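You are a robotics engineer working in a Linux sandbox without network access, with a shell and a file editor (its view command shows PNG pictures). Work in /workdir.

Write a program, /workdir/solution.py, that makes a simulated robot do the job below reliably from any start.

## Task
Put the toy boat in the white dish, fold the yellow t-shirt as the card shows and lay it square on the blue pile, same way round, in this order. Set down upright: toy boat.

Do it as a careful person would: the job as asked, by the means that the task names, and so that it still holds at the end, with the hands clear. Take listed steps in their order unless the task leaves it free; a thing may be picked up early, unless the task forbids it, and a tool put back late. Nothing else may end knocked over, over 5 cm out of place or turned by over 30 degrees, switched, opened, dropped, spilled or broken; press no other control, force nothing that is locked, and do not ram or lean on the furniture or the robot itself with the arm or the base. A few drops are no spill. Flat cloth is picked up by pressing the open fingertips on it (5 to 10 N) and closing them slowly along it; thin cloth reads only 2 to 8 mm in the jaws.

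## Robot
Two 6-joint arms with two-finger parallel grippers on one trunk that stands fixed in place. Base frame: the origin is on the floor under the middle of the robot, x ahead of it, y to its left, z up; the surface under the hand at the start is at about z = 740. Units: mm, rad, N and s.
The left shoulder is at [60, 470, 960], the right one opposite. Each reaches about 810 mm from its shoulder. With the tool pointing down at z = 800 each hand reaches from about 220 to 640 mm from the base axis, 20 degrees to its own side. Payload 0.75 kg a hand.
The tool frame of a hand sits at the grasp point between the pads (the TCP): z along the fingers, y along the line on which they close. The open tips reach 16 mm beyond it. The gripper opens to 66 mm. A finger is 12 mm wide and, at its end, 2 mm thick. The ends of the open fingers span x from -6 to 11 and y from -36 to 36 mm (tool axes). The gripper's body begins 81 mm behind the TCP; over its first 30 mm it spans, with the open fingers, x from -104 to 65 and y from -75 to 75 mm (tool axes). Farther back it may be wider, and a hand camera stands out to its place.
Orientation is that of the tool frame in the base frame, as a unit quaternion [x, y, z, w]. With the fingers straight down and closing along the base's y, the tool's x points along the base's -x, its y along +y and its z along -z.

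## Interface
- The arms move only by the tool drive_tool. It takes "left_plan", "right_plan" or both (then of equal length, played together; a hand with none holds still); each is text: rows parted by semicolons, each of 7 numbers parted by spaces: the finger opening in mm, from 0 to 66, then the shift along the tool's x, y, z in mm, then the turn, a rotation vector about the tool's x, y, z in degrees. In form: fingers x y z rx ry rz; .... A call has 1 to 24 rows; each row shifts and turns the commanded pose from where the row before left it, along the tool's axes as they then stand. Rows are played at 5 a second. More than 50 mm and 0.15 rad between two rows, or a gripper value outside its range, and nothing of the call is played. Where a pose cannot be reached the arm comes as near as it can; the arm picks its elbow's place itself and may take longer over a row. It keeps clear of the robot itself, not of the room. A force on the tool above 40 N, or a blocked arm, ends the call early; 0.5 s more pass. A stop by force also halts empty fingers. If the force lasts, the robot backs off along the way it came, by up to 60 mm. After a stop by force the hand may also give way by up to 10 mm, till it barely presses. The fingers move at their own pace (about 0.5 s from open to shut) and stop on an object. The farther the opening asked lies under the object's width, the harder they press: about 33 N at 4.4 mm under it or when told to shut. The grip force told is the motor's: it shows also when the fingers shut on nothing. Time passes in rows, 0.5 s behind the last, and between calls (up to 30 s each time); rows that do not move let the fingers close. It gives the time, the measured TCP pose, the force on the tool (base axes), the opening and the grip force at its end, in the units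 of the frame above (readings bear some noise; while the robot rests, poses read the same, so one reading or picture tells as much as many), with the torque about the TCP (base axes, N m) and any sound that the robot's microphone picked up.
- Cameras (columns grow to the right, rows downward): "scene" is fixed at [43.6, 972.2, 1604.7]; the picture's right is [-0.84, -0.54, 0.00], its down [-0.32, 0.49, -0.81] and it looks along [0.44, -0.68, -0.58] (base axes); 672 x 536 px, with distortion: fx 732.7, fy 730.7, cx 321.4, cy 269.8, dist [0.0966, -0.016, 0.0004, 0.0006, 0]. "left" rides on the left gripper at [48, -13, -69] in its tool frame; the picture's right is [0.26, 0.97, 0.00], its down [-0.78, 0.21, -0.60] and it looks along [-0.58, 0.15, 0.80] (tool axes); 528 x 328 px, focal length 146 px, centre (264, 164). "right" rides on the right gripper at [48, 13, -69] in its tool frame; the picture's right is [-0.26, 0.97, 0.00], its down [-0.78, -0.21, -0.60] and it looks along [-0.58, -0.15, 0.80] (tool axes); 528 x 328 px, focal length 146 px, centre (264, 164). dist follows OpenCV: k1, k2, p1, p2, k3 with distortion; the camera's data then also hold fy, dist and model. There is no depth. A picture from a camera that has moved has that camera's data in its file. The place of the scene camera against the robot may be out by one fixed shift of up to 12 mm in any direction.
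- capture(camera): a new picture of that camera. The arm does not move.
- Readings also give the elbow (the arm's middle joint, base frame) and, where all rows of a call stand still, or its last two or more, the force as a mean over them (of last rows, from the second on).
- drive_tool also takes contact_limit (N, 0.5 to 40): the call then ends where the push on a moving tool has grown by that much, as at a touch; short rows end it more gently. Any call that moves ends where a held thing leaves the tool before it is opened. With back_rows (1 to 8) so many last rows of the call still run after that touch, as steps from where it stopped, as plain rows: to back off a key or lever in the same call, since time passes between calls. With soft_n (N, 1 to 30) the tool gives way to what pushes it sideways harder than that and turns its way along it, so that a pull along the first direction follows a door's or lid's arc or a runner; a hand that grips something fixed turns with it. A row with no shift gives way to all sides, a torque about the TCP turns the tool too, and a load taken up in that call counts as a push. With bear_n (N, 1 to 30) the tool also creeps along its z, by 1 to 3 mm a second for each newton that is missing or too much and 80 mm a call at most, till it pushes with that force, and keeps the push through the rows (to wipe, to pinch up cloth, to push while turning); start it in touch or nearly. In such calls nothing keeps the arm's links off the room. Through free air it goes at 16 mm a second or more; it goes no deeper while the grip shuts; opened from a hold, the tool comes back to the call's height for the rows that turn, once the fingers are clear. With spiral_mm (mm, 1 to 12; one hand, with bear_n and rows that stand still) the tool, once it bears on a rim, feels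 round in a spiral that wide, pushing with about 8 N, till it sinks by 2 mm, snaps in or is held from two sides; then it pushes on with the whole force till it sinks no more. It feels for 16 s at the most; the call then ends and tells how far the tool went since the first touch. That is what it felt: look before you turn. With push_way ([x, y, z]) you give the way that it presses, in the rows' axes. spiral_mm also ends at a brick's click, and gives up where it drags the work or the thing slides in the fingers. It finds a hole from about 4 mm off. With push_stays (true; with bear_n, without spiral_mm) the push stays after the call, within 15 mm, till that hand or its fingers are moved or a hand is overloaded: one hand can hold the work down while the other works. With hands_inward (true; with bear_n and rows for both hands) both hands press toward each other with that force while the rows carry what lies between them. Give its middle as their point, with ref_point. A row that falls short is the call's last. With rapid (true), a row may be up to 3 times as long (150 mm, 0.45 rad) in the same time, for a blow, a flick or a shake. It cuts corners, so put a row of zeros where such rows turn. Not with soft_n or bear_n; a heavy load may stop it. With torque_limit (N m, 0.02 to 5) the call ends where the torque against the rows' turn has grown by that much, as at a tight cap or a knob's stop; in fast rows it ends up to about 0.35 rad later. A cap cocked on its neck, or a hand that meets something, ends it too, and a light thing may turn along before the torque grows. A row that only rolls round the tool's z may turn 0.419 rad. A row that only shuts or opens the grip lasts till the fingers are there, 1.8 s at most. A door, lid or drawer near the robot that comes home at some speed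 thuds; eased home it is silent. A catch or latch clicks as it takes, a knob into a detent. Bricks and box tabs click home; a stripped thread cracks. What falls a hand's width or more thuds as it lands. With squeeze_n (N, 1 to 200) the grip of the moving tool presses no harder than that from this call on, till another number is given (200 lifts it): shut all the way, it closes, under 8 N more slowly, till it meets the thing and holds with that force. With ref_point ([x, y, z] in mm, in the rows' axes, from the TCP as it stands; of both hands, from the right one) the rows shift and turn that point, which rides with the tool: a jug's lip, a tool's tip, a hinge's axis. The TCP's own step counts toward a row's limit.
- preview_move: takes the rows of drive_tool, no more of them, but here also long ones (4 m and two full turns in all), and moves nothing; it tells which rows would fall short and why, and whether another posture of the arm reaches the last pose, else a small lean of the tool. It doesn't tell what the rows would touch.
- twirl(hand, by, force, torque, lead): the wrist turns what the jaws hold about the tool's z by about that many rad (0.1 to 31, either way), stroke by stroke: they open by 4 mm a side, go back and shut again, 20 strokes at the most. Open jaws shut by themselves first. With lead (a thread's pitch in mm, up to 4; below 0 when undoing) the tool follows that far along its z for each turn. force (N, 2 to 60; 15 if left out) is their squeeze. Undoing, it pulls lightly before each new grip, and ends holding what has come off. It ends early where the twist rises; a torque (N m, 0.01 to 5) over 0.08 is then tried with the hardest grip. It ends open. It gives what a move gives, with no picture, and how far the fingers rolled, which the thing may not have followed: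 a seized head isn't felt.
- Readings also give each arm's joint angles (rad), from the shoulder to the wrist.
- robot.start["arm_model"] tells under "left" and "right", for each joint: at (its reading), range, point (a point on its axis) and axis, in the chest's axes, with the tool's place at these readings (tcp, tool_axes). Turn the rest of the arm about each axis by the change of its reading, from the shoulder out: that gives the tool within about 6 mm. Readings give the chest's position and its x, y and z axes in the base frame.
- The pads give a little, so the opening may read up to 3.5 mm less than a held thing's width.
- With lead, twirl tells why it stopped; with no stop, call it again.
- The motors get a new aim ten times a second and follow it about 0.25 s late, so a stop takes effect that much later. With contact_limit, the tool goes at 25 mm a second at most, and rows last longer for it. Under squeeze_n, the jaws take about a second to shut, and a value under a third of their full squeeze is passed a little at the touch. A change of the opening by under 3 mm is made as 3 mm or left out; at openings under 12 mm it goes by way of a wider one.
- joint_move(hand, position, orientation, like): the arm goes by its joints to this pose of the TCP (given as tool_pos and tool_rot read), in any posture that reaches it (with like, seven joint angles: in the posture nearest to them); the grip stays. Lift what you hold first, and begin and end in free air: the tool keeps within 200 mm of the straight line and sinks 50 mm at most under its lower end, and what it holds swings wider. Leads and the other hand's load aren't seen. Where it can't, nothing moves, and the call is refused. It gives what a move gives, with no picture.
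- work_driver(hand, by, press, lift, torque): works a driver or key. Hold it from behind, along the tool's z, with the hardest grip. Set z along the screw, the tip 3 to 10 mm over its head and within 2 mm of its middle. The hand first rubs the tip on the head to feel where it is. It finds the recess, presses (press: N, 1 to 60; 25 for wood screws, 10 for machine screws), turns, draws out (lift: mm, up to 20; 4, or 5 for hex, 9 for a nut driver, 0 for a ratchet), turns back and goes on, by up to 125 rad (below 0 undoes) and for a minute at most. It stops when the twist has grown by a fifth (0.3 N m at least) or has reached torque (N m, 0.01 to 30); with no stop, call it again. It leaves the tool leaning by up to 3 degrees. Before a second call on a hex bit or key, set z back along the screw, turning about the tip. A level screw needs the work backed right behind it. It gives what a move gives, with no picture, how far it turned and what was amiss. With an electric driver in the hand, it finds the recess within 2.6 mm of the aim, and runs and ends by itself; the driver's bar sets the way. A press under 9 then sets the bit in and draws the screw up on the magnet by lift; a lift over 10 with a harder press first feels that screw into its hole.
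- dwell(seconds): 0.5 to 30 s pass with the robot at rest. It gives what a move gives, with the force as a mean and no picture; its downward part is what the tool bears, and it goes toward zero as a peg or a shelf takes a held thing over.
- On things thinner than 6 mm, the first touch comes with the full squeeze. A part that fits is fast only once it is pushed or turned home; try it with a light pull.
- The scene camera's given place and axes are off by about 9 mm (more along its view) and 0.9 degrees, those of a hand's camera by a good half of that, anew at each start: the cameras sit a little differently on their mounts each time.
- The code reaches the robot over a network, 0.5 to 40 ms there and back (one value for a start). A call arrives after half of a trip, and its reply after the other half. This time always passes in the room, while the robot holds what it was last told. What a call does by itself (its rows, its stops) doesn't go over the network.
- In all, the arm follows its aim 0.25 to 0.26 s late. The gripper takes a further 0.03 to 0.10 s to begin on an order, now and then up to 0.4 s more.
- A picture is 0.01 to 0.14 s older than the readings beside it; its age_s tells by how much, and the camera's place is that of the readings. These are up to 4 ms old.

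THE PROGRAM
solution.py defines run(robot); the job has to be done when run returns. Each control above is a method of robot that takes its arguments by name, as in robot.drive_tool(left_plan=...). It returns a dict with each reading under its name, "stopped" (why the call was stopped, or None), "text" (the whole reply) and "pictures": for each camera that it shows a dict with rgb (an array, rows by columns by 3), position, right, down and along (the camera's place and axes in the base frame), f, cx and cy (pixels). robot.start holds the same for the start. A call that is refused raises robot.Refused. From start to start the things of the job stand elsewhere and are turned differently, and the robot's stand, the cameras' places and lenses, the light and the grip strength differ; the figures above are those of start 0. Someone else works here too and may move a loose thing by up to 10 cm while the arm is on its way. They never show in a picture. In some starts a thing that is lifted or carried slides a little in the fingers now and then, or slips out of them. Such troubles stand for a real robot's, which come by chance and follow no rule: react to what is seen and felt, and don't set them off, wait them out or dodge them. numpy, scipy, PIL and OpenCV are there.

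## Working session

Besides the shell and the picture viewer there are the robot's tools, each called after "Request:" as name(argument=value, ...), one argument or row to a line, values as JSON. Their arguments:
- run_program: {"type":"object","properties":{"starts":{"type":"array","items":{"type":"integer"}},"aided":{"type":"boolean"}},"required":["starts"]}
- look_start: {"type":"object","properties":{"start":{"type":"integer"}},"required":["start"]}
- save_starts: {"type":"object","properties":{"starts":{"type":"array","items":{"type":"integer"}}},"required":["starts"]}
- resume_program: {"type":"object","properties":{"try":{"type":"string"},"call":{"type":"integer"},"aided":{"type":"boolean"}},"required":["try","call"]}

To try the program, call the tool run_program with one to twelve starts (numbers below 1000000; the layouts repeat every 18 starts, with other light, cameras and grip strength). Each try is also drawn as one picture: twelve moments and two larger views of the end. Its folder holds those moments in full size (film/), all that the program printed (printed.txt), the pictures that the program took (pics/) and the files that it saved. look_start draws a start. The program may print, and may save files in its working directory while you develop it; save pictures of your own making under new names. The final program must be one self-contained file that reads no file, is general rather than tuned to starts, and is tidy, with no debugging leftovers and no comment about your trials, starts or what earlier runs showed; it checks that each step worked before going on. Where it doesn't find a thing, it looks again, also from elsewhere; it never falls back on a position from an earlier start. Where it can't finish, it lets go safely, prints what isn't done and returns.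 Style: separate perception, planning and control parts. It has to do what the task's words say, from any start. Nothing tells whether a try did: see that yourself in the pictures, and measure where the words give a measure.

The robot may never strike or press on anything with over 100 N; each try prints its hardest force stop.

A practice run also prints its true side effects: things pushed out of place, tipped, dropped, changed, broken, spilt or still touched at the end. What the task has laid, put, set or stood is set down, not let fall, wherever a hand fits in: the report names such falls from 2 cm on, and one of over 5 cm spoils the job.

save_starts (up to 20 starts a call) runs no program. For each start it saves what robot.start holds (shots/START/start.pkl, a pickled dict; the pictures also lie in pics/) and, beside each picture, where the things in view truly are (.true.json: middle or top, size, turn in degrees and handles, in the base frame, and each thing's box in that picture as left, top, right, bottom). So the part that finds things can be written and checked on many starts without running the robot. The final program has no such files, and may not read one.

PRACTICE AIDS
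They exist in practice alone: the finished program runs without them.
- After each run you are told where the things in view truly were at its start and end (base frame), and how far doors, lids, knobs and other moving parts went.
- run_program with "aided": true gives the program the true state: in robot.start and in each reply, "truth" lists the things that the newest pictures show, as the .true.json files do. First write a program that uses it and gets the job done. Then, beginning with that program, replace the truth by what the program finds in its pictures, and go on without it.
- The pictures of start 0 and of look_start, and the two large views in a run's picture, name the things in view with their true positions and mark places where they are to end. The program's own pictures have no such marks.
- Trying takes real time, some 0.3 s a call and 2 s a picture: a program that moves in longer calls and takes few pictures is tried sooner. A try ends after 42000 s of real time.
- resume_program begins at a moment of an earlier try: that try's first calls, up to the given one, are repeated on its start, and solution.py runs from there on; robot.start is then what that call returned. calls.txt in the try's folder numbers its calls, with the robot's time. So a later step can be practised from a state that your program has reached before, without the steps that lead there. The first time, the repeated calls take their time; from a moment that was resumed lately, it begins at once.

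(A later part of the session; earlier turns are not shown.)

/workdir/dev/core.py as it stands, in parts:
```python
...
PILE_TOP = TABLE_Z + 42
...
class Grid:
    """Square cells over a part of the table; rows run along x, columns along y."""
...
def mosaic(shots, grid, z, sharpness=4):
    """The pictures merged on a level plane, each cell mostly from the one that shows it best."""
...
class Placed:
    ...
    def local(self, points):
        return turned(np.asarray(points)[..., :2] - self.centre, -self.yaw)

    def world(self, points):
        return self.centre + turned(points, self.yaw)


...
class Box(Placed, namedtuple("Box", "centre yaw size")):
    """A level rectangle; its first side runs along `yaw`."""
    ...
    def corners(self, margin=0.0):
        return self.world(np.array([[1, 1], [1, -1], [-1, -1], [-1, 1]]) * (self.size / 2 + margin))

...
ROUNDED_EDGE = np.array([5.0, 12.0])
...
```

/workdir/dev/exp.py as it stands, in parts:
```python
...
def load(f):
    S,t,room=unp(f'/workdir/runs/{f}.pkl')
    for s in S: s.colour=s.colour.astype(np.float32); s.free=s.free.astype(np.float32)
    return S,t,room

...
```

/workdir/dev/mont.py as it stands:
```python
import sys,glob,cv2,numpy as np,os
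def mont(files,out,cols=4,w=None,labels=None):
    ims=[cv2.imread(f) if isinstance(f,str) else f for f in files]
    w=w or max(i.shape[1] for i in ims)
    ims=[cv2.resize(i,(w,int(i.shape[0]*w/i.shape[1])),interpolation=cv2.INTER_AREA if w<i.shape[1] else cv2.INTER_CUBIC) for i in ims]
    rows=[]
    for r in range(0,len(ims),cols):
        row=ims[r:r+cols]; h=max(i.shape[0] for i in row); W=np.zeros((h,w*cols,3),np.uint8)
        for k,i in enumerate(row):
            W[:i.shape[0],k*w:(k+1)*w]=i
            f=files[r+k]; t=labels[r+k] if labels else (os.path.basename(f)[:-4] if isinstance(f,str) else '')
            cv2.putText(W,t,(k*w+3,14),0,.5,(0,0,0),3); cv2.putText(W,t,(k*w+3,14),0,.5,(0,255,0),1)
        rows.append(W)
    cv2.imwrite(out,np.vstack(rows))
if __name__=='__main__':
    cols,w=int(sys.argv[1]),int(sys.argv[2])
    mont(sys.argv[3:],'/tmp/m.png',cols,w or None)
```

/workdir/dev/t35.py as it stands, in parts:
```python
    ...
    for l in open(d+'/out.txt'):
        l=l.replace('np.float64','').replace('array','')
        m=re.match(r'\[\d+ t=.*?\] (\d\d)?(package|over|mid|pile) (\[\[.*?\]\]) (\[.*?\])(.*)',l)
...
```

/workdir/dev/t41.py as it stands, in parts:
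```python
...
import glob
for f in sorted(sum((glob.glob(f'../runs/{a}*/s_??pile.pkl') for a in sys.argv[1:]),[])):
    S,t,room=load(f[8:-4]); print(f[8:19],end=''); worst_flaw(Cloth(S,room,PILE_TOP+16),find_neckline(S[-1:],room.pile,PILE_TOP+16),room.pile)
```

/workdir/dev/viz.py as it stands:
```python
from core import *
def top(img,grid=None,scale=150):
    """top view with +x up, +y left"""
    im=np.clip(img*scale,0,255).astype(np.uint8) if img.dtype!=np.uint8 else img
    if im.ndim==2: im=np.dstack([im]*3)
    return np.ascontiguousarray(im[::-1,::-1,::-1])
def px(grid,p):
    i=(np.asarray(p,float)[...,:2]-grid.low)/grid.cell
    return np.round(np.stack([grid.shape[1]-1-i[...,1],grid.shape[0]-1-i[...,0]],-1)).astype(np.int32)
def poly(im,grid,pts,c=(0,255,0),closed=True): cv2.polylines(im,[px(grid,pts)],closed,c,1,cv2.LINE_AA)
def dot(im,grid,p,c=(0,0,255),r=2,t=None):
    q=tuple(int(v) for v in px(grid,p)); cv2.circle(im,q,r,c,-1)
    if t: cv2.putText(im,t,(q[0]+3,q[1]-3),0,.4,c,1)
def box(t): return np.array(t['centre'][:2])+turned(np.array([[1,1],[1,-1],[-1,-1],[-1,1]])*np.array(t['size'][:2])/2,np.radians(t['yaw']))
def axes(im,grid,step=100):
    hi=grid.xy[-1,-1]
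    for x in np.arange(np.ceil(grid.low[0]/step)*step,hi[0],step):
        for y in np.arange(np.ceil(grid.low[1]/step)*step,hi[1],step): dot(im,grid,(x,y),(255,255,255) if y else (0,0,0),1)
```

Request:
run_program(
  starts=[57,58,47,50,48,49,53,43,36,37,38,41],
  aided=true,
)

```text
start 57: the program ran to its end; ended at 325 s after 263 calls; force stops 0; side effects: none; picture: runs/031_start57/film.png
truly, at the start (base frame, mm): toy boat middle [537.0, -186.0, 757.0], turned 161.0 degrees; white dish top [529.0, 99.0, 745.0], turned -86.0 degrees; yellow t-shirt middle [341.0, -30.0, 768.0], its own corners (two of the hem, then the upper outer ends) [[278.0, -13.0, 742.0], [308.0, -100.0, 742.0], [338.0, -127.0, 741.0], [296.0, 52.0, 741.0]], the middle of its top edge [441.0, -49.0, 742.0], 20% lying open; folded blue t-shirt middle [320.0, 261.0, 771.0], turned -92.0 degrees; folded blue t-shirt middle [318.0, 251.0, 750.0], turned -94.0 degrees; white dish middle [529.0, 99.0, 751.0], turned -86.0 degrees; folding card middle [754.0, -13.0, 872.0], turned -83.0 degrees
truly, at the end (base frame, mm): toy boat middle [539.0, 129.0, 762.0], turned 144.0 degrees; white dish top [540.0, 131.0, 745.0], turned -85.0 degrees; yellow t-shirt middle [454.0, -133.0, 749.0], its own corners (two of the hem, then the upper outer ends) [[619.0, 3.0, 765.0], [615.0, -81.0, 765.0], [406.0, -247.0, 768.0], [371.0, -203.0, 748.0]], the middle of its top edge [289.0, -242.0, 742.0], 50% lying open; folded blue t-shirt middle [320.0, 261.0, 771.0], turned -92.0 degrees; folded blue t-shirt middle [318.0, 251.0, 750.0], turned -94.0 degrees; white dish middle [540.0, 131.0, 751.0], turned -85.0 degrees

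start 58: the program ran to its end; ended at 687 s after 541 calls; force stops 0; side effects: none; picture: runs/031_start58/film.png
truly, at the start (base frame, mm): toy boat middle [478.0, -294.0, 757.0], turned 48.0 degrees; white dish top [644.0, -90.0, 745.0], turned -106.0 degrees; yellow t-shirt middle [288.0, -103.0, 768.0], its own corners (two of the hem, then the upper outer ends) [[265.0, -41.0, 742.0], [211.0, -115.0, 742.0], [207.0, -156.0, 741.0], [329.0, -19.0, 741.0]], the middle of its top edge [329.0, -196.0, 742.0], 21% lying open; folded blue t-shirt middle [547.0, 131.0, 771.0], turned -133.0 degrees; folded blue t-shirt middle [540.0, 125.0, 750.0], turned -136.0 degrees; folding card middle [712.0, -322.0, 872.0], turned -131.0 degrees; white dish middle [644.0, -90.0, 751.0], turned -106.0 degrees
truly, at the end (base frame, mm): toy boat middle [671.0, -96.0, 762.0], turned 31.0 degrees; white dish top [667.0, -95.0, 745.0], turned -108.0 degrees; yellow t-shirt middle [516.0, 155.0, 801.0], its own corners (two of the hem, then the upper outer ends) [[526.0, 249.0, 783.0], [540.0, 90.0, 788.0], [482.0, 164.0, 806.0], [610.0, 94.0, 792.0]], the middle of its top edge [623.0, 69.0, 783.0], 26% lying open; folded blue t-shirt middle [552.0, 141.0, 771.0], turned -131.0 degrees; folded blue t-shirt middle [541.0, 127.0, 750.0], turned -136.0 degrees; folding card middle [712.0, -322.0, 872.0], turned -131.0 degrees

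start 47: the program ran to its end; ended at 864 s after 666 calls; force stops 0; side effects: none; picture: runs/031_start47/film.png
truly, at the start (base frame, mm): toy boat middle [503.0, -167.0, 757.0], turned 130.0 degrees; white dish top [570.0, 132.0, 745.0], turned -58.0 degrees; yellow t-shirt middle [413.0, 27.0, 768.0], its own corners (two of the hem, then the upper outer ends) [[348.0, 20.0, 742.0], [407.0, -50.0, 742.0], [445.0, -64.0, 741.0], [342.0, 87.0, 741.0]], the middle of its top edge [513.0, 45.0, 742.0], 20% lying open; folded blue t-shirt middle [347.0, 306.0, 771.0], turned -90.0 degrees; folded blue t-shirt middle [346.0, 297.0, 750.0], turned -93.0 degrees; white dish middle [570.0, 132.0, 751.0], turned -58.0 degrees
truly, at the end (base frame, mm): toy boat middle [592.0, 139.0, 762.0], turned -32.0 degrees; white dish top [590.0, 138.0, 745.0], turned -57.0 degrees; yellow t-shirt middle [322.0, 309.0, 796.0], its own corners (two of the hem, then the upper outer ends) [[399.0, 368.0, 785.0], [379.0, 283.0, 787.0], [370.0, 301.0, 799.0], [379.0, 356.0, 796.0]], the middle of its top edge [451.0, 352.0, 783.0], 30% lying open; folded blue t-shirt middle [347.0, 308.0, 771.0], turned -88.0 degrees; folded blue t-shirt middle [350.0, 308.0, 750.0], turned -89.0 degrees; white dish middle [590.0, 138.0, 751.0], turned -57.0 degrees

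start 50: the program ran to its end; ended at 307 s after 257 calls; force stops 0; side effects: none; picture: runs/031_start50/film.png
truly, at the start (base frame, mm): toy boat middle [501.0, -267.0, 757.0], turned -68.0 degrees; white dish top [614.0, 88.0, 745.0], turned -115.0 degrees; yellow t-shirt middle [378.0, -110.0, 768.0], its own corners (two of the hem, then the upper outer ends) [[317.0, -84.0, 742.0], [335.0, -175.0, 742.0], [362.0, -205.0, 741.0], [344.0, -23.0, 741.0]], the middle of its top edge [474.0, -142.0, 742.0], 20% lying open; folded blue t-shirt middle [392.0, 160.0, 771.0], turned -91.0 degrees; folded blue t-shirt middle [391.0, 150.0, 750.0], turned -93.0 degrees; white dish middle [614.0, 88.0, 751.0], turned -115.0 degrees
truly, at the end (base frame, mm): toy boat middle [624.0, 113.0, 762.0], turned -32.0 degrees; white dish top [623.0, 111.0, 745.0], turned -118.0 degrees; yellow t-shirt middle [358.0, 169.0, 796.0], its own corners (two of the hem, then the upper outer ends) [[424.0, 251.0, 790.0], [417.0, 147.0, 790.0], [402.0, 183.0, 809.0], [395.0, 198.0, 793.0]], the middle of its top edge [483.0, 184.0, 783.0], 29% lying open; folded blue t-shirt middle [382.0, 171.0, 771.0], turned -86.0 degrees; folded blue t-shirt middle [388.0, 155.0, 750.0], turned -92.0 degrees

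start 48: the program ran to its end; ended at 618 s after 510 calls; force stops 0; side effects: none; picture: runs/031_start48/film.png
truly, at the start (base frame, mm): toy boat middle [600.0, -210.0, 757.0], turned -110.0 degrees; white dish top [579.0, 171.0, 745.0], turned -88.0 degrees; yellow t-shirt middle [318.0, -35.0, 768.0], its own corners (two of the hem, then the upper outer ends) [[260.0, -4.0, 742.0], [270.0, -96.0, 742.0], [294.0, -128.0, 741.0], [292.0, 55.0, 741.0]], the middle of its top edge [411.0, -76.0, 742.0], 21% lying open; folded blue t-shirt middle [313.0, 236.0, 771.0], turned -85.0 degrees; folded blue t-shirt middle [315.0, 230.0, 750.0], turned -87.0 degrees; white dish middle [579.0, 171.0, 751.0], turned -88.0 degrees
truly, at the end (base frame, mm): toy boat middle [580.0, 171.0, 762.0], turned 150.0 degrees; white dish top [579.0, 171.0, 745.0], turned -88.0 degrees; yellow t-shirt middle [388.0, -113.0, 768.0], its own corners (two of the hem, then the upper outer ends) [[406.0, -225.0, 749.0], [421.0, -185.0, 748.0], [358.0, -23.0, 744.0], [350.0, -192.0, 743.0]], the middle of its top edge [374.0, -88.0, 774.0], 28% lying open; folded blue t-shirt middle [313.0, 236.0, 771.0], turned -85.0 degrees; folded blue t-shirt middle [315.0, 230.0, 750.0], turned -87.0 degrees; white dish middle [579.0, 171.0, 751.0], turned -88.0 degrees

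start 49: the program ran to its end; ended at 617 s after 502 calls; force stops 0; side effects: none; picture: runs/031_start49/film.png
truly, at the start (base frame, mm): toy boat middle [490.0, -223.0, 757.0], turned -3.0 degrees; white dish top [626.0, 190.0, 745.0], turned -91.0 degrees; yellow t-shirt middle [359.0, 9.0, 768.0], its own corners (two of the hem, then the upper outer ends) [[294.0, 4.0, 742.0], [351.0, -68.0, 742.0], [389.0, -83.0, 741.0], [289.0, 71.0, 741.0]], the middle of its top edge [460.0, 25.0, 742.0], 20% lying open; folded blue t-shirt middle [347.0, 278.0, 771.0], turned -97.0 degrees; folded blue t-shirt middle [345.0, 264.0, 750.0], turned -100.0 degrees
truly, at the end (base frame, mm): toy boat middle [629.0, 189.0, 762.0], turned -27.0 degrees; white dish top [626.0, 190.0, 745.0], turned -91.0 degrees; yellow t-shirt middle [306.0, 293.0, 796.0], its own corners (two of the hem, then the upper outer ends) [[396.0, 364.0, 786.0], [383.0, 247.0, 797.0], [302.0, 278.0, 794.0], [364.0, 365.0, 801.0]], the middle of its top edge [418.0, 287.0, 784.0], 29% lying open; folded blue t-shirt middle [345.0, 279.0, 771.0], turned -96.0 degrees; folded blue t-shirt middle [346.0, 273.0, 750.0], turned -96.0 degrees; white dish middle [626.0, 190.0, 751.0], turned -91.0 degrees

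start 53: the program ran to its end; ended at 313 s after 257 calls; force stops 0; side effects: none; picture: runs/031_start53/film.png
truly, at the start (base frame, mm): toy boat middle [469.0, -184.0, 757.0], turned -18.0 degrees; white dish top [590.0, 237.0, 745.0], turned -61.0 degrees; yellow t-shirt middle [440.0, 32.0, 768.0], its own corners (two of the hem, then the upper outer ends) [[375.0, 28.0, 742.0], [430.0, -45.0, 742.0], [468.0, -61.0, 741.0], [372.0, 95.0, 741.0]], the middle of its top edge [541.0, 45.0, 742.0], 21% lying open; folded blue t-shirt middle [352.0, 302.0, 771.0], turned -82.0 degrees; folded blue t-shirt middle [354.0, 299.0, 750.0], turned -85.0 degrees; white dish middle [590.0, 237.0, 751.0], turned -61.0 degrees
truly, at the end (base frame, mm): toy boat middle [593.0, 235.0, 762.0], turned -24.0 degrees; white dish top [590.0, 237.0, 745.0], turned -61.0 degrees; yellow t-shirt middle [331.0, 298.0, 796.0], its own corners (two of the hem, then the upper outer ends) [[392.0, 359.0, 786.0], [390.0, 276.0, 795.0], [322.0, 303.0, 801.0], [390.0, 329.0, 797.0]], the middle of its top edge [458.0, 327.0, 783.0], 30% lying open; folded blue t-shirt middle [349.0, 304.0, 771.0], turned -79.0 degrees; folded blue t-shirt middle [352.0, 308.0, 750.0], turned -81.0 degrees; white dish middle [590.0, 237.0, 751.0], turned -61.0 degrees

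start 43: the program ran to its end; ended at 305 s after 242 calls; force stops 0; side effects: none; picture: runs/031_start43/film.png
truly, at the start (base frame, mm): toy boat middle [415.0, -81.0, 757.0], turned -151.0 degrees; white dish top [664.0, 261.0, 745.0], turned -88.0 degrees; yellow t-shirt middle [339.0, 81.0, 768.0], its own corners (two of the hem, then the upper outer ends) [[286.0, 119.0, 742.0], [284.0, 27.0, 742.0], [303.0, -9.0, 741.0], [325.0, 173.0, 741.0]], the middle of its top edge [426.0, 29.0, 742.0], 21% lying open; folded blue t-shirt middle [396.0, 371.0, 771.0], turned -107.0 degrees; folded blue t-shirt middle [391.0, 364.0, 750.0], turned -110.0 degrees
truly, at the end (base frame, mm): toy boat middle [670.0, 257.0, 762.0], turned 162.0 degrees; white dish top [669.0, 273.0, 745.0], turned -91.0 degrees; yellow t-shirt middle [371.0, 374.0, 798.0], its own corners (two of the hem, then the upper outer ends) [[442.0, 372.0, 786.0], [413.0, 337.0, 788.0], [381.0, 326.0, 796.0], [433.0, 345.0, 800.0]], the middle of its top edge [499.0, 369.0, 783.0], 28% lying open; folded blue t-shirt middle [391.0, 367.0, 771.0], turned -106.0 degrees; folded blue t-shirt middle [391.0, 364.0, 750.0], turned -106.0 degrees; white dish middle [669.0, 273.0, 751.0], turned -91.0 degrees

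start 36: the program ran to its end; ended at 693 s after 560 calls; force stops 0; side effects: none; picture: runs/031_start36/film.png
truly, at the start (base frame, mm): toy boat middle [544.0, -12.0, 757.0], turned -153.0 degrees; white dish top [562.0, 216.0, 745.0], turned -91.0 degrees; yellow t-shirt middle [347.0, -12.0, 768.0], its own corners (two of the hem, then the upper outer ends) [[291.0, 22.0, 742.0], [296.0, -70.0, 742.0], [319.0, -104.0, 741.0], [326.0, 79.0, 741.0]], the middle of its top edge [439.0, -57.0, 742.0], 21% lying open; folded blue t-shirt middle [356.0, 272.0, 771.0], turned -77.0 degrees; folded blue t-shirt middle [358.0, 270.0, 750.0], turned -80.0 degrees; white dish middle [562.0, 216.0, 751.0], turned -91.0 degrees
truly, at the end (base frame, mm): toy boat middle [565.0, 213.0, 762.0], turned 148.0 degrees; white dish top [562.0, 216.0, 745.0], turned -91.0 degrees; yellow t-shirt middle [339.0, 272.0, 796.0], its own corners (two of the hem, then the upper outer ends) [[391.0, 339.0, 793.0], [415.0, 258.0, 795.0], [380.0, 252.0, 791.0], [385.0, 323.0, 798.0]], the middle of its top edge [450.0, 333.0, 783.0], 28% lying open; folded blue t-shirt middle [359.0, 274.0, 771.0], turned -75.0 degrees; folded blue t-shirt middle [361.0, 278.0, 750.0], turned -76.0 degrees; white dish middle [562.0, 216.0, 751.0], turned -91.0 degrees

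start 37: the program ran to its end; ended at 667 s after 546 calls; force stops 0; side effects: none; picture: runs/031_start37/film.png
truly, at the start (base frame, mm): toy boat middle [510.0, -177.0, 757.0], turned 30.0 degrees; white dish top [571.0, 226.0, 745.0], turned -113.0 degrees; yellow t-shirt middle [418.0, -13.0, 768.0], its own corners (two of the hem, then the upper outer ends) [[352.0, -5.0, 742.0], [395.0, -86.0, 742.0], [429.0, -108.0, 741.0], [361.0, 62.0, 741.0]], the middle of its top edge [519.0, -16.0, 742.0], 20% lying open; folded blue t-shirt middle [343.0, 288.0, 771.0], turned -94.0 degrees; folded blue t-shirt middle [342.0, 276.0, 750.0], turned -96.0 degrees; white dish middle [571.0, 226.0, 751.0], turned -113.0 degrees
truly, at the end (base frame, mm): toy boat middle [573.0, 227.0, 762.0], turned -26.0 degrees; white dish top [571.0, 226.0, 745.0], turned -113.0 degrees; yellow t-shirt middle [435.0, -194.0, 753.0], its own corners (two of the hem, then the upper outer ends) [[417.0, -335.0, 742.0], [487.0, -343.0, 742.0], [650.0, -140.0, 747.0], [281.0, -207.0, 755.0]], the middle of its top edge [428.0, -11.0, 755.0], 59% lying open; folded blue t-shirt middle [343.0, 291.0, 771.0], turned -91.0 degrees; folded blue t-shirt middle [344.0, 289.0, 750.0], turned -92.0 degrees; white dish middle [571.0, 226.0, 751.0], turned -113.0 degrees

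start 38: the program ran to its end; ended at 602 s after 486 calls; force stops 0; side effects: none; picture: runs/031_start38/film.png
truly, at the start (base frame, mm): toy boat middle [470.0, -258.0, 757.0], turned 90.0 degrees; white dish top [627.0, 130.0, 745.0], turned -109.0 degrees; yellow t-shirt middle [367.0, -85.0, 768.0], its own corners (two of the hem, then the upper outer ends) [[309.0, -54.0, 742.0], [319.0, -146.0, 742.0], [343.0, -179.0, 741.0], [341.0, 5.0, 741.0]], the middle of its top edge [461.0, -125.0, 742.0], 20% lying open; folded blue t-shirt middle [360.0, 198.0, 771.0], turned -80.0 degrees; folded blue t-shirt middle [362.0, 196.0, 750.0], turned -82.0 degrees; white dish middle [627.0, 130.0, 751.0], turned -109.0 degrees
truly, at the end (base frame, mm): toy boat middle [634.0, 127.0, 762.0], turned -30.0 degrees; white dish top [627.0, 130.0, 745.0], turned -109.0 degrees; yellow t-shirt middle [337.0, 185.0, 797.0], its own corners (two of the hem, then the upper outer ends) [[408.0, 243.0, 787.0], [401.0, 154.0, 791.0], [343.0, 166.0, 799.0], [396.0, 244.0, 792.0]], the middle of its top edge [457.0, 203.0, 783.0], 28% lying open; folded blue t-shirt middle [360.0, 198.0, 771.0], turned -80.0 degrees; folded blue t-shirt middle [362.0, 196.0, 750.0], turned -82.0 degrees

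start 41: the program ran to its end; ended at 661 s after 544 calls; force stops 0; side effects: none; picture: runs/031_start41/film.png
truly, at the start (base frame, mm): toy boat middle [421.0, -201.0, 757.0], turned -129.0 degrees; white dish top [651.0, 177.0, 745.0], turned -124.0 degrees; yellow t-shirt middle [362.0, -39.0, 768.0], its own corners (two of the hem, then the upper outer ends) [[301.0, -14.0, 742.0], [320.0, -104.0, 742.0], [347.0, -134.0, 741.0], [327.0, 48.0, 741.0]], the middle of its top edge [459.0, -70.0, 742.0], 20% lying open; folded blue t-shirt middle [342.0, 315.0, 771.0], turned -92.0 degrees; folded blue t-shirt middle [341.0, 305.0, 750.0], turned -94.0 degrees; white dish middle [651.0, 177.0, 751.0], turned -124.0 degrees
truly, at the end (base frame, mm): toy boat middle [657.0, 177.0, 762.0], turned 151.0 degrees; white dish top [654.0, 180.0, 745.0], turned -126.0 degrees; yellow t-shirt middle [365.0, -121.0, 751.0], its own corners (two of the hem, then the upper outer ends) [[511.0, -231.0, 745.0], [457.0, -339.0, 745.0], [394.0, -95.0, 741.0], [387.0, 56.0, 749.0]], the middle of its top edge [227.0, -5.0, 742.0], 58% lying open; folded blue t-shirt middle [340.0, 321.0, 771.0], turned -88.0 degrees; folded blue t-shirt middle [343.0, 320.0, 750.0], turned -90.0 degrees
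```

```bash
cd /workdir/dev; for d in ../runs/031_*; do echo "== $d"; grep -h "JUDGE\|again\|Not done\|Done\|Error\|  size\|fold held\|^trim\|TEXT\|UNREACH\|MEET\|^nudged\|moved" $d/out.txt | sed 's/array//g; s/np.float64//g; s/[()]//g; s/  */ /g' | cut -c1-200; ls $d | grep "^m_" | sed 's/m_//; s/.png//' | tr '\n' ' '; echo; done
```

```text
== ../runs/031_start36
Trying again: the fingers missed the boat
Trying again: the fingers missed the boat
Trying again: the fingers missed the boat
fold held {'left': 7.0, 'right': 6.8}
 size [ 6.3 -2.1] edges [ 5.1 -8.3 -8. 13.6] sides -22.024532 9.9894285 neck [76.7 -7.5] [25.1 88.1 57.1 10.7 1.9]
[258 t=314.5 r=2722] JUDGE 1 0.88 its edges are not on the pile's
Folding the shirt again: its edges are not on the pile's
fold held {'left': 7.6, 'right': 8.1}
 size [ -1.1 -10.7] edges [ 0.9 -7.5 -12.8 4.8] sides -21.667746 6.1963487 neck [76.1 6.3] [42.7 86.7 73.5 23.2 60.6]
[537 t=666.8 r=6673] JUDGE 2 0.87 its edges are not on the pile's
Done.
01tips 03hem 05flat 06fold 07fold 08fold 09fold 11package 13pile 14tips 16tips 18tips 20hem 21tips 23hem 24tips 26hem 28flat 29fold 30fold 31fold 32fold 34package 36pile st 
== ../runs/031_start37
trim 24.128510041713554 [ 70. 103.1]
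fold held {'left': 7.5, 'right': 7.8}
 size [ 2.3 -1.2] edges [-7.8 -6.4 6.2 8.3] sides -20.39443 8.724698 neck [69.3 -7. ] [ 9.4 81.6 37.4 42.1 11.3]
[246 t=293.8 r=2775] JUDGE 1 0.82 its edges are not on the pile's
Folding the shirt again: its edges are not on the pile's
TEXT 0]] / stopped in row 1 left hand: the held thing left the tool; the commanded pose is now the measured one
Looking at the shirt again: the cloth slipped or the move was cut short
Not done: the t-shirt does not lie neatly on the pile the shirt would not lie flat.
01tips 03hem 05flat 06fold 07fold 08fold 09fold 10fold 12package 14pile 15tips 17tips 19tips 21tips 23hem 25hem 27tips 28tips 30tips 32tips st 
== ../runs/031_start38
fold held {'left': 5.9, 'right': 6.6}
 size [ 6.1 -6.6] edges [-12.6 -8.8 5.8 14.7] sides -32.51616 5.310467 neck [70. 13.9] [ 26.3 130.1 28.3 24. 68.3]
[224 t=268.6 r=2582] JUDGE 1 1.3 its edges are not on the pile's
Folding the shirt again: its edges are not on the pile's
fold held {'left': 7.0, 'right': 9.0}
 size [ 3.3 -3.7] edges [ -8.2 -10.2 4.6 13.5] sides -16.349981 5.0978646 neck [68.4 -7.5] [14.7 65.4 0.7 26.1 30.5]
[472 t=588.2 r=6397] JUDGE 2 0.65 its edges are not on the pile's
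Done.
01tips 03hem 05flat 06fold 07fold 08fold 09fold 11package 13pile 14tips 16tips 18tips 20hem 22hem 24flat 25fold 26fold 27fold 28fold 30package 32pile st 
== ../runs/031_start41
fold held {'left': 8.3, 'right': 8.6}
 size [ 8.4 -12.7] edges [-11.5 -12.9 -1.7 20.8] sides -17.829239 -0.24607143 neck [74.9 11.5] [50.9 83.3 40.6 13.3 65.4]
[234 t=286.3 r=2848] JUDGE 1 0.83 its edges are not on the pile's
Folding the shirt again: its edges are not on the pile's
TEXT 0]] / stopped in row 1 left hand: the held thing left the tool; the commanded pose is now the measured one
Looking at the shirt again: the cloth slipped or the move was cut short
TEXT 0]] / stopped in row 1 right hand: the held thing left the tool; the commanded pose is now the measured one
Looking at the shirt again: the cloth slipped or the move was cut short
Not done: the t-shirt does not lie neatly on the pile the shirt would not lie flat.
01tips 03hem 05flat 06fold 07fold 08fold 09fold 11package 13pile 14tips 16tips 18tips 20tips 22tips 24tips 25tips 27tips 29tips 30tips st 
== ../runs/031_start43
TEXT 0]] / stopped in row 2 left hand: the held thing left the tool; the commanded pose is now the measured one
fold held {'left': 7.7, 'right': 7.4}
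 size [ 3.3 -10.4] edges [-2. -9.5 -8.4 12.8] sides -13.633117 -0.571079 neck [74. 10.1] [41.6 54.5 2.7 18. 39.2]
[219 t=277.3 r=2717] JUDGE 1 0.55 its edges are not on the pile's
Done.
01tips 03hem 05flat 06fold 07fold 08fold 09fold 11package 13pile st 
== ../runs/031_start47
nudged [582.7 139.5 752. ] [631.2 167.5 752. ] [-10.7 -12.5 -2.7] [-9.5 2.8 0.4]
fold held {'left': 6.8, 'right': 4.2}
fold held {'left': 6.8, 'right': 7.2}
 size [-4.2 10. ] edges [ 6.4 -37.9 2.2 32.1] sides -23.938976 10.538921 neck [78.3 26.7] [ 39.9 151.6 75.7 50.2 143.9]
[255 t=326.9 r=3260] JUDGE 1 1.52 its edges are not on the pile's
Folding the shirt again: its edges are not on the pile's
Looking at the shirt again: the cloth slipped or the move was cut short
fold held {'left': 8.0, 'right': 7.2}
 size [10.5 -2. ] edges [ 2.5 -4.4 -4.6 14.8] sides -14.86693 5.3479137 neck [72.6 24.9] [ 41.9 59.5 17.9 45.4 108.1]
[647 t=842.8 r=8268] JUDGE 2 1.08 its collar doesn't show in the middle
Not done: the t-shirt does not lie neatly on the pile its collar doesn't show in the middle.
01tips 03hem 05flat 06fold 07fold 08fold 09fold 11package 13pile 14tips 16tips 18tips 20tips 22tips 24tips 26hem 28tips 30hem 32flat 33fold 34fold 35fold 36fold 38package 40pile st 
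== ../runs/031_start48
fold held {'left': 7.1, 'right': 8.0}
 size [-4.2 5.3] edges [ 3.8 -18.9 1.5 14.7] sides -25.576593 6.581577 neck [66.4 27.7] [ 21.1 102.3 7.8 38.8 114.1]
[223 t=269.7 r=2409] JUDGE 1 1.14 its collar doesn't show in the middle
Folding the shirt again: its collar doesn't show in the middle
TEXT 0]] / stopped in row 1 left hand: the held thing left the tool; the commanded pose is now the measured one
Looking at the shirt again: the cloth slipped or the move was cut short
TEXT 0]] / stopped in row 1 right hand: the held thing left the tool; the commanded pose is now the measured one
Looking at the shirt again: the cloth slipped or the move was cut short
Not done: the t-shirt does not lie neatly on the pile the shirt would not lie flat.
01tips 03hem 05flat 06fold 07fold 08fold 09fold 11package 13pile 14tips 16hem 17tips 19hem 20tips 22tips 24tips 26hem 27tips 29tips 31tips 32tips st 
== ../runs/031_start49
fold held {'left': 7.3, 'right': 4.0}
fold held {'left': 7.3, 'right': 8.4}
 size [-11.8 15. ] edges [ 2.1 -24.1 11.9 11.2] sides -3.542513 15.174405 neck [ 62.8 -12.6] [59.8 96.4 62.6 57.8 inf]
[243 t=296.5 r=3024] JUDGE 1 inf its collar doesn't show in the middle
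Folding the shirt again: its collar doesn't show in the middle
fold held {'left': 6.7, 'right': 5.6}
 size [-8.9 24.7] edges [ 13.9 -31.3 9.9 21.7] sides -12.168117 13.783126 neck [69.1 1. ] [ 98.7 125.4 55.4 36.3 28.4]
[479 t=592.4 r=6438] JUDGE 2 1.25 its edges are not on the pile's
Not done: the t-shirt does not lie neatly on the pile its edges are not on the pile's.
01tips 03hem 05flat 06fold 07fold 08fold 09fold 11package 13pile 14tips 16tips 18tips 20hem 22flat 23fold 24fold 25fold 26fold 28package 30pile st 
== ../runs/031_start50
nudged [625.1 112.1 752. ] [649.6 162.4 752. ] [ -4.5 -12.4 3.1] [-8.8 2.6 0.1]
fold held {'left': 7.4, 'right': 8.2}
 size [ 8.1 -6.7] edges [-1.7 -7.1 -5.1 15.1] sides -11.326372 3.1456473 neck [76.9 2.8] [32.5 60.2 26.1 11.1 24.2]
[243 t=292.7 r=2895] JUDGE 1 0.6 its edges are not on the pile's
Done.
01tips 03hem 05flat 06fold 07fold 08fold 09fold 11package 13pile st 
== ../runs/031_start53
fold held {'left': 6.9, 'right': 9.6}
 size [ 0.8 -2.6] edges [-0.1 -1.6 -3.1 1.7] sides -7.6963735 5.2906384 neck [74. -8.4] [10.3 30.8 50.3 18.1 9.7]
[234 t=285.9 r=2607] JUDGE 1 0.5 it doesn't lie square on the pile
Done.
01tips 03hem 05flat 06fold 07fold 08fold 09fold 11package 13pile st 
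== ../runs/031_start57
nudged [543.8 129.6 752. ] [571.1 178.4 752. ] [ -5.3 -10.6 4.3] [-10.6 4.1 1.4]
UNREACHABLE {'left': [573.8, -64.3, 753. ], [ 0., 0., -1.]}
[152 t=175.8 r=1091] JUDGE 1 inf a move would leave the arms' reach
Folding the shirt again: a move would leave the arms' reach
[251 t=313.5 r=2470] JUDGE 2 inf the cloth is out of reach
Not done: the t-shirt does not lie neatly on the pile the cloth is out of reach.
01tips 03hem 05flat 06fold 07hem 09flat 10fold 11fold 12fold 13fold st 
== ../runs/031_start58
nudged [576.8 -67.4 752. ] [630.1 -84.7 752. ] [-9.2 9.6 5.5] [-17. -10.2 4.9]
fold held {'left': 7.6, 'right': 7.4}
 size [ 0.8 19.1] edges [ 10.6 -18. 8.3 18.7] sides -0.07910243 10.611608 neck [71.9 -8.3] [76.2 74.8 24.5 35.9 21.8]
[220 t=270.0 r=2887] JUDGE 1 0.76 it is not the size of the others
Folding the shirt again: it is not the size of the others
fold held {'left': 4.8, 'right': 7.8}
fold held {'left': 6.9, 'right': 7.8}
 size [-10.4 -29.6] edges [-19.6 -14.4 -10.2 3.7] sides -30.829021 -8.813169 neck [79.4 -5.4] [118.3 123.3 32.2 50.5 5.4]
[531 t=676.9 r=7601] JUDGE 2 1.23 its edges are not on the pile's
Not done: the t-shirt does not lie neatly on the pile its edges are not on the pile's.
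01tips 03hem 05flat 06fold 07fold 08fold 09fold 11package 13pile 14tips 16tips 18tips 20hem 22tips 24hem 26flat 27fold 28fold 29fold 30fold 32package 34pile st 
```

```bash
cd /workdir/dev; cat > pl.py <<'EOF'
"""pile views: python3 pl.py RUNNO…"""
from exp import *
from mont import mont
import glob
ims=[];ns=[];G=Grid((-170,-140),(150,140),1.0)
for f in sorted(sum((glob.glob(f'../runs/{a}*/s_??pile.pkl') for a in sys.argv[1:]),[])):
    S,t,room=load(f[8:-4]); pile=room.pile
    class W: xy=pile.world(G.xy); shape=G.shape
    im=top(mosaic(S,W,PILE_TOP+16)[0],scale=170); dot(im,G,pile.local(t['neck'])); poly(im,G,pile.local(Box(pile.world((3, 0)), pile.yaw, pile.size + ROUNDED_EDGE).corners()),(255,255,255))
    ims.append(im); ns.append(f[8:-8].replace('_start',' ').replace('/s_',' '))
mont(ims,'/tmp/m.png',6,280,ns)
EOF
python3 pl.py 031; for d in ../runs/031_*; do echo "== $d"; grep -h "true up\|^  lay\|^laid\|^package\|\] over\|^pile Box" $d/out.txt | sed 's/array//g; s/np.float64//g; s/[()]//g; s/  */ /g; s/over \[\[.*\]\] /over /' | cut -c1-150; done | head -150
```

```text
== ../runs/031_start36
package Boxcentre=[ 373.7, -173. ], yaw=0.43004986227194403, size=[222.8, 194.5] -4.5 [[215. , 57.8], [216.1, -73.7]]
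pile Boxcentre=[348. , 272.1], yaw=0.2349331371481719, size=[218.7, 179.8] [356.0, 272.0, 771.0] -77.0
pile Boxcentre=[369. , 179.1], yaw=0.20948516871492573, size=[216.8, 177.8] [375.0, 177.0, 771.0] -79.0
 true up {'left': [ 2.1, 0.3, -4.3], 'right': [-5. , 1.8, 4.4]}
 true up {'left': [ 1.1, 0.4, -3. ], 'right': [-6.6, 1.3, -7.8]}
 true up {'left': [ 2.9, -0. , 0.6], 'right': [-5.6, 3.1, -0.1]}
[244 t=299.2 r=2414] over [526.0, 209.0, 838.0] [ 496.6 276.9 1030.6] [ 517. 144.1 1031. ] [6.8, 6.1]
 lay [7. 0.5 4.2] [-1.5 -0.8 4.8]
 lay [ 4.4 4.3 -1.2] [-3.2 -3. 2.8]
 lay [6.6 5.8 3.2] [-2.1 -4.1 2.4]
 lay [7. 6. 1.6] [-1.3 -2. -1.9]
laid [-0. , 1.6, -1.2], 6.8 [-1.3, -2.1, -2.2], 6.1
pile Boxcentre=[369. , 179.1], yaw=0.21218052765793927, size=[216.7, 177.8] [375.0, 177.0, 771.0] -79.0
package Boxcentre=[ 345.6, -136.5], yaw=0.3611562608153763, size=[221.4, 179.2] -6.4 [[216.7, 45.5], [209.2, -78.5]]
pile Boxcentre=[369.1, 178.7], yaw=0.21004638646460397, size=[216.7, 177.7] [375.0, 177.0, 771.0] -79.0
 true up {'left': [-0.7, 2.8, 1.9], 'right': [-2.8, 1.4, -0.3]}
[523 t=646.8 r=6317] over [514.0, 244.0, 840.0] [ 492.4 276. 1033.6] [ 517.9 145.4 1023.9] [7.4, 7.7]
 lay [1.6 4.1 1.3] [-2.5 -0.2 -0.8]
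 lay [ 1.4 5.2 -3.8] [-2.7 -2.6 1.5]
 lay [4.5 3.5 3.1] [ 0.1 -1.7 4.9]
 lay [5.3 2.2 3.3] [ 2.7 -4.4 -2.9]
laid [0.3, 0.7, 0.8], 7.4 [-0.7, -2.8, -0.3], 7.7
pile Boxcentre=[348.5, 280.6], yaw=0.4013711783385426, size=[223.2, 179.1] [359.0, 274.0, 771.0] -75.0
== ../runs/031_start37
package Boxcentre=[ 371.2, -167.8], yaw=0.5144137446633842, size=[224.1, 188.2] -0.6 [[220. , 57.1], [220.6, -71.8]]
pile Boxcentre=[337.1, 289.1], yaw=-0.06210217428892422, size=[217.5, 180.1] [343.0, 288.0, 771.0] -94.0
pile Boxcentre=[333.2, 257.5], yaw=-0.09571521202236936, size=[216.4, 177.8] [339.0, 255.0, 771.0] -96.0
 true up {'left': [1.9, 2.5, 1.2], 'right': [-3. , -0. , -2.4]}
 true up {'left': [ 2.8, 2.4, -0.3], 'right': [-3.7, -0.1, -3.3]}
 true up {'left': [ 3.1, 2.4, -1.9], 'right': [-3.4, -0.6, -3.5]}
[232 t=276.5 r=2440] over [492.0, 233.0, 834.0] [ 486.7 313.6 1033.1] [ 467.2 174.3 1032.2] [7.1, 7.5]
 lay [ 4. 1.4 -6.2] [ 1.1 -4.1 3.7]
 lay [ 4.6 5.4 -4.2] [ 0.2 -5.3 0.9]
 lay [ 5.3 6.2 -0.1] [-1.1 -5.7 1.6]
 lay [6. 6.1 2.6] [ 2.2 -4. 5.3]
laid [ 1.1, 1.9, -0.1], 7.1 [ 2.6, -2.2, -1.1], 7.5
pile Boxcentre=[333.3, 257.4], yaw=-0.09479192176305595, size=[216.2, 177.8] [339.0, 255.0, 771.0] -97.0
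pile Boxcentre=[336.9, 292.5], yaw=-0.011508020528654912, size=[215.5, 175.7] [343.0, 291.0, 771.0] -91.0
== ../runs/031_start38
package Boxcentre=[ 370., -167.], yaw=0.5372712619522612, size=[224.1, 190.5] 1.5 [[213.8, 56.4], [221.4, -63.3]]
pile Boxcentre=[357.1, 193.2], yaw=0.18322118336793308, size=[218.1, 180. ] [360.0, 198.0, 771.0] -80.0
 true up {'left': [-1.5, -0.6, -0.2], 'right': [-5. , 3.4, -8. ]}
 true up {'left': [-0.1, -0.7, -5.3], 'right': [-2.1, 2.5, -5.7]}
[210 t=252.7 r=2257] over [502.0, 224.0, 832.0] [ 486.6 279.4 1023.5] [ 507.9 156.8 1030.6] [5.9, 6.2]
 lay [ 2.9 -1.9 0.8] [ 2.4 -0.8 3.4]
 lay [ 3.7 0.2 -4.2] [ 1.2 -2.8 3. ]
 lay [ 2.8 -1.1 1.2] [ 2.6 -1.3 6.5]
 lay [ 3. -0.8 1.5] [ 5.8 -4.4 -4.1]
laid [ 3. , -0.8, 1.3], 5.9 [ 3.9, -2.5, -3.3], 6.2
pile Boxcentre=[357.7, 193.3], yaw=0.1845096243518496, size=[218.8, 179.9] [360.0, 198.0, 771.0] -80.0
package Boxcentre=[ 358.5, -160.9], yaw=0.3495818606841985, size=[225.3, 184.2] -4.1 [[214.4, 51.4], [219.3, -78. ]]
pile Boxcentre=[357.6, 193.2], yaw=0.18244862604798243, size=[218.8, 179.9] [360.0, 198.0, 771.0] -80.0
 true up {'left': [ 3.9, -0.7, 2.5], 'right': [-2.5, -2.6, 5.8]}
 true up {'left': [ 3.3, -0.6, -0. ], 'right': [-2.6, -2.6, -6.9]}
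 true up {'left': [ 2.3, 0. , -3. ], 'right': [-2.2, 0.3, 1.1]}
[458 t=568.0 r=5946] over [504.0, 209.0, 844.0] [ 487.4 287.2 1026.2] [ 507.9 151.5 1033.5] [6.6, 8.6]
 lay [ 4. 2.8 -1. ] [-3.3 -0.1 7.2]
 lay [ 6.7 6.6 -4.1] [-2.6 -1.8 2.5]
 lay [7.8 5.6 1.9] [-0.7 -2. 9.8]
 lay [8.5 3.9 5. ] [ 2.9 -4.5 0.4]
laid [ 2.2, 1.2, -0.3], 7.0 [ 1.8, -3.9, 0.2], 8.6
== ../runs/031_start41
package Boxcentre=[ 358.5, -167.4], yaw=0.4553545494119502, size=[220.1, 177.9] -0.3 [[209.2, 55.1], [217.5, -66.9]]
pile Boxcentre=[339.5, 309.7], yaw=-0.02854052338074543, size=[218.5, 178.4] [342.0, 315.0, 771.0] -92.0
pile Boxcentre=[336. , 243.3], yaw=-0.06481555199691943, size=[216.2, 178.2] [337.0, 248.0, 771.0] -94.0
 true up {'left': [ 3.5, -1.2, 2.4], 'right': [-3.7, 1. , -2.2]}
 true up {'left': [ 3.1, -1.3, -0.2], 'right': [-3.7, 0.9, -3.2]}
 true up {'left': [ 3.1, -1.2, -0.2], 'right': [-3.1, 2.1, 0.1]}
[220 t=265.4 r=2418] over [481.0, 245.0, 842.0] [ 484.2 297.1 1024. ] [ 469.5 170.8 1032.6] [7.9, 8.3]
 lay [ 5.1 0.1 -0.8] [-2.2 0.8 5.9]
 lay [ 6.2 4.8 -5. ] [-3.5 -0.5 4.9]
 lay [ 8.1 5.5 -0.6] [-0.4 -2.5 1.9]
 lay [10.3 4.3 2.1] [ 2. -3. 1.3]
laid [ 2.1, 1.9, -1.5], 7.9 [ 2.1, -3. , 1.3], 8.3
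pile Boxcentre=[336. , 243.3], yaw=-0.06557582570719474, size=[216.2, 178. ] [337.0, 247.0, 771.0] -94.0
pile Boxcentre=[338.9, 317.2], yaw=0.03666517259878048, size=[216.4, 176.2] [340.0, 321.0, 771.0] -88.0
== ../runs/031_start43
package Boxcentre=[ 365.4, -158.1], yaw=0.36816559185360304, size=[224.2, 189.2] -3.8 [[215.3, 53.5], [220.1, -71.2]]
pile Boxcentre=[390.4, 374.9], yaw=-0.2828904868102636, size=[219.1, 180.3] [396.0, 371.0, 771.0] -107.0
pile Boxcentre=[362.1, 278.6], yaw=-0.29763425446102765, size=[216.3, 178. ] [365.0, 274.0, 771.0] -109.0
 true up {'left': [ 3.7, 0.6, -6. ], 'right': [-3.1, -1.5, 4.1]}
 true up {'left': [ 1.5, 1.6, -3.9], 'right': [-4.1, -2.3, -5.7]}
[205 t=255.7 r=2257] over [510.0, 254.0, 831.0] [ 519.8 300.7 1026.4] [ 475.4 170.5 1029.5] [7.4, 6.9]
 lay [ 3.6 1.7 -5. ] [-1.1 -1.8 1.9]
 lay [ 5.3 3.2 -1.5] [-4.7 -3.2 -3.7]
 lay [ 6.5 4.2 -1.5] [-3.1 -5.8 -0.1]
 lay [9.7 4. 0.2] [ 0.3 -6. 1.7]
laid [ 1.9, 3.2, -1.8], 7.4 [-1.8, -7.6, -8.3], 6.9
pile Boxcentre=[386.4, 380.2], yaw=-0.17954560585495183, size=[228.9, 180.5] [391.0, 367.0, 771.0] -106.0
== ../runs/031_start47
package Boxcentre=[ 375.8, -202. ], yaw=0.43021135250689846, size=[220.7, 203.3] -9.1 [[219.8, 43.4], [ 202.7, -103.8]]
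pile Boxcentre=[338. , 303.6], yaw=0.0021400551363805684, size=[216. , 179.1] [347.0, 306.0, 771.0] -90.0
pile Boxcentre=[336.5, 256.3], yaw=-0.028654633906540102, size=[215. , 175.9] [344.0, 258.0, 771.0] -92.0
 true up {'left': [5.3, 1.7, 1.9], 'right': [ 4.3, -5.5, -10.4]}
 true up {'left': [ 1.9, 4.1, -6.1], 'right': [ 1. , -2.3, -11. ]}
 true up {'left': [-0.4, 4.6, -6.3], 'right': [ -0.2, -3.1, -13.9]}
[241 t=309.5 r=2883] over [479.0, 290.0, 855.0] [ 476.8 336.4 1033.2] [ 473.7 184.2 1017. ] [6.8, 6.8]
 lay [1.4 4.6 3.3] [-0.3 -5.4 17.9]
 lay [6.2 8. 4.7] [-1.1 -5.8 14.7]
 lay [9.7 6.8 3.5] [ 1.6 -7.1 2.4]
 lay [14.6 6.4 2.9] [10.1 -7.5 -0.8]
laid [ 1.2, 2.4, -1.9], 6.8 [ 5.9, -3.3, -1.9], 7.2
pile Boxcentre=[336.6, 256. ], yaw=-0.032378852099336566, size=[214.7, 176.3] [344.0, 258.0, 771.0] -92.0
package Boxcentre=[ 354.8, -188.9], yaw=0.49070382881131935, size=[223.4, 183.6] -2.6 [[214.6, 53.9], [213. , -71.5]]
pile Boxcentre=[336.8, 256.3], yaw=-0.029744867234551362, size=[214.4, 176.2] [344.0, 258.0, 771.0] -92.0
 true up {'left': [3.7, 1.6, 2.9], 'right': [-2.6, -1.1, 2.2]}
[633 t=826.0 r=8132] over [495.0, 283.0, 837.0] [ 483.8 320.2 1032.5] [ 473.6 184.1 1030.3] [7.6, 7.2]
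 lay [ 3.7 1.9 -3.6] [-0.4 -1.6 5. ]
 lay [ 6.9 7.5 -2.6] [-1.9 -4.1 -0.1]
 lay [8.6 6.9 0.3] [-2. -4. 1.1]
 lay [9.7 6.3 3.1] [ 1.8 -4. 3.1]
laid [2.1, 1.5, 0.2], 7.6 [ 0.9, -3. , -3.3], 7.2
pile Boxcentre=[336.9, 309.7], yaw=0.0710162561510684, size=[229.5, 186. ] [347.0, 308.0, 771.0] -88.0
== ../runs/031_start48
package Boxcentre=[ 356.2, -162.2], yaw=0.390891912218981, size=[222.1, 184.6] -4.5 [[219.3, 49.4], [217.6, -72.5]]
pile Boxcentre=[304.7, 234. ], yaw=0.08819098456272514, size=[217.8, 179.3] [313.0, 236.0, 771.0] -85.0
 true up {'left': [3.3, 3.9, 3.8], 'right': [-2.5, -1.3, -0.6]}
 true up {'left': [ 3.9, 4.1, -0.3], 'right': [-2.4, -1.1, -1.6]}
[209 t=253.6 r=2124] over [466.0, 294.0, 846.0] [ 445.8 319. 1034. ] [ 450.9 184.7 1031. ] [6.9, 4.6]
 lay [4.5 4.5 0.3] [-2. -1.3 3.8]
 lay [ 7.8 6. -2.2] [-3.4 -1.9 -0.1]
 lay [10.8 5.4 2.6] [-2.5 -1. 2.2]
 lay [8.7 4.8 1.9] [-3.7 0.2 3.3]
laid [6. , 1.9, 0.6], 7.0 [-4. , 0.4, 3.4], 4.5
pile Boxcentre=[304.9, 233.6], yaw=0.08455390808394818, size=[217.4, 179.4] [313.0, 236.0, 771.0] -85.0
== ../runs/031_start49
package Boxcentre=[ 372.3, -165. ], yaw=0.5118516036612895, size=[238.4, 206.9] 1.8 [[210.4, 65.1], [237.6, -67.4]]
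pile Boxcentre=[346.1, 280. ], yaw=-0.13008879960639289, size=[218.7, 179.1] [347.0, 278.0, 771.0] -97.0
pile Boxcentre=[342.5, 257.8], yaw=-0.15489938364656505, size=[217. , 176.4] [342.0, 255.0, 771.0] -99.0
 true up {'left': [ 2.8, 1.2, -1.4], 'right': [ 8.9, -7.3, -10.3]}
 true up {'left': [-1.8, 4.1, -7.3], 'right': [ 4. , -2.4, -6.1]}
[229 t=280.2 r=2723] over [506.0, 215.0, 855.0] [ 495.5 312.5 1018.2] [ 481. 176.4 1041.2] [6.8, 7.8]
 lay [-2.6 4.7 -6.4] [ 2.9 -2.8 10.4]
 lay [-2.6 6.8 -2.2] [ 4.1 -5.8 2.2]
 lay [1.7 6.7 1.9] [ 7.6 -7. -0.1]
 lay [6.3 6.6 2.9] [ 6.8 -4.7 4. ]
laid [ 1.9, 3.3, -0.7], 6.9 [ 7. , -1.7, 1.9], 7.9
pile Boxcentre=[342.5, 257.7], yaw=-0.155164482871505, size=[216.8, 176.5] [342.0, 255.0, 771.0] -100.0
package Boxcentre=[ 368.2, -156.5], yaw=0.28094421262926433, size=[224.6, 210.1] -12.5 [[217. , 49.9], [ 206.4, -107.9]]
pile Boxcentre=[342.1, 258. ], yaw=-0.15455016184486084, size=[216.1, 176.4] [342.0, 255.0, 771.0] -100.0
 true up {'left': [3.6, 4.8, 2.7], 'right': [-4.8, -3.6, -3. ]}
 true up {'left': [4.2, 4.9, 0.1], 'right': [-5.1, -3. , -0.3]}
[465 t=576.4 r=6183] over [475.0, 261.0, 858.0] [ 497.7 323.5 1032.1] [ 463.1 153.3 1021.2] [6.5, 5.5]
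 lay [ 5.9 4.5 -9.6] [-0.6 -5.2 5.9]
 lay [ 5.8 7.3 -3.4] [-4.9 -3.2 1.4]
 lay [ 7.9 6.4 -0.2] [-2.3 -1.9 4.6]
 lay [9.7 6.3 5.5] [-1.5 -3.2 1.8]
laid [0.4, 1.2, 0. ], 6.7 [-1.5, -3.3, 1.3], 5.6
pile Boxcentre=[322.5, 285. ], yaw=-0.003447542625977569, size=[212.7, 213.7] [345.0, 279.0, 771.0] -96.0
```

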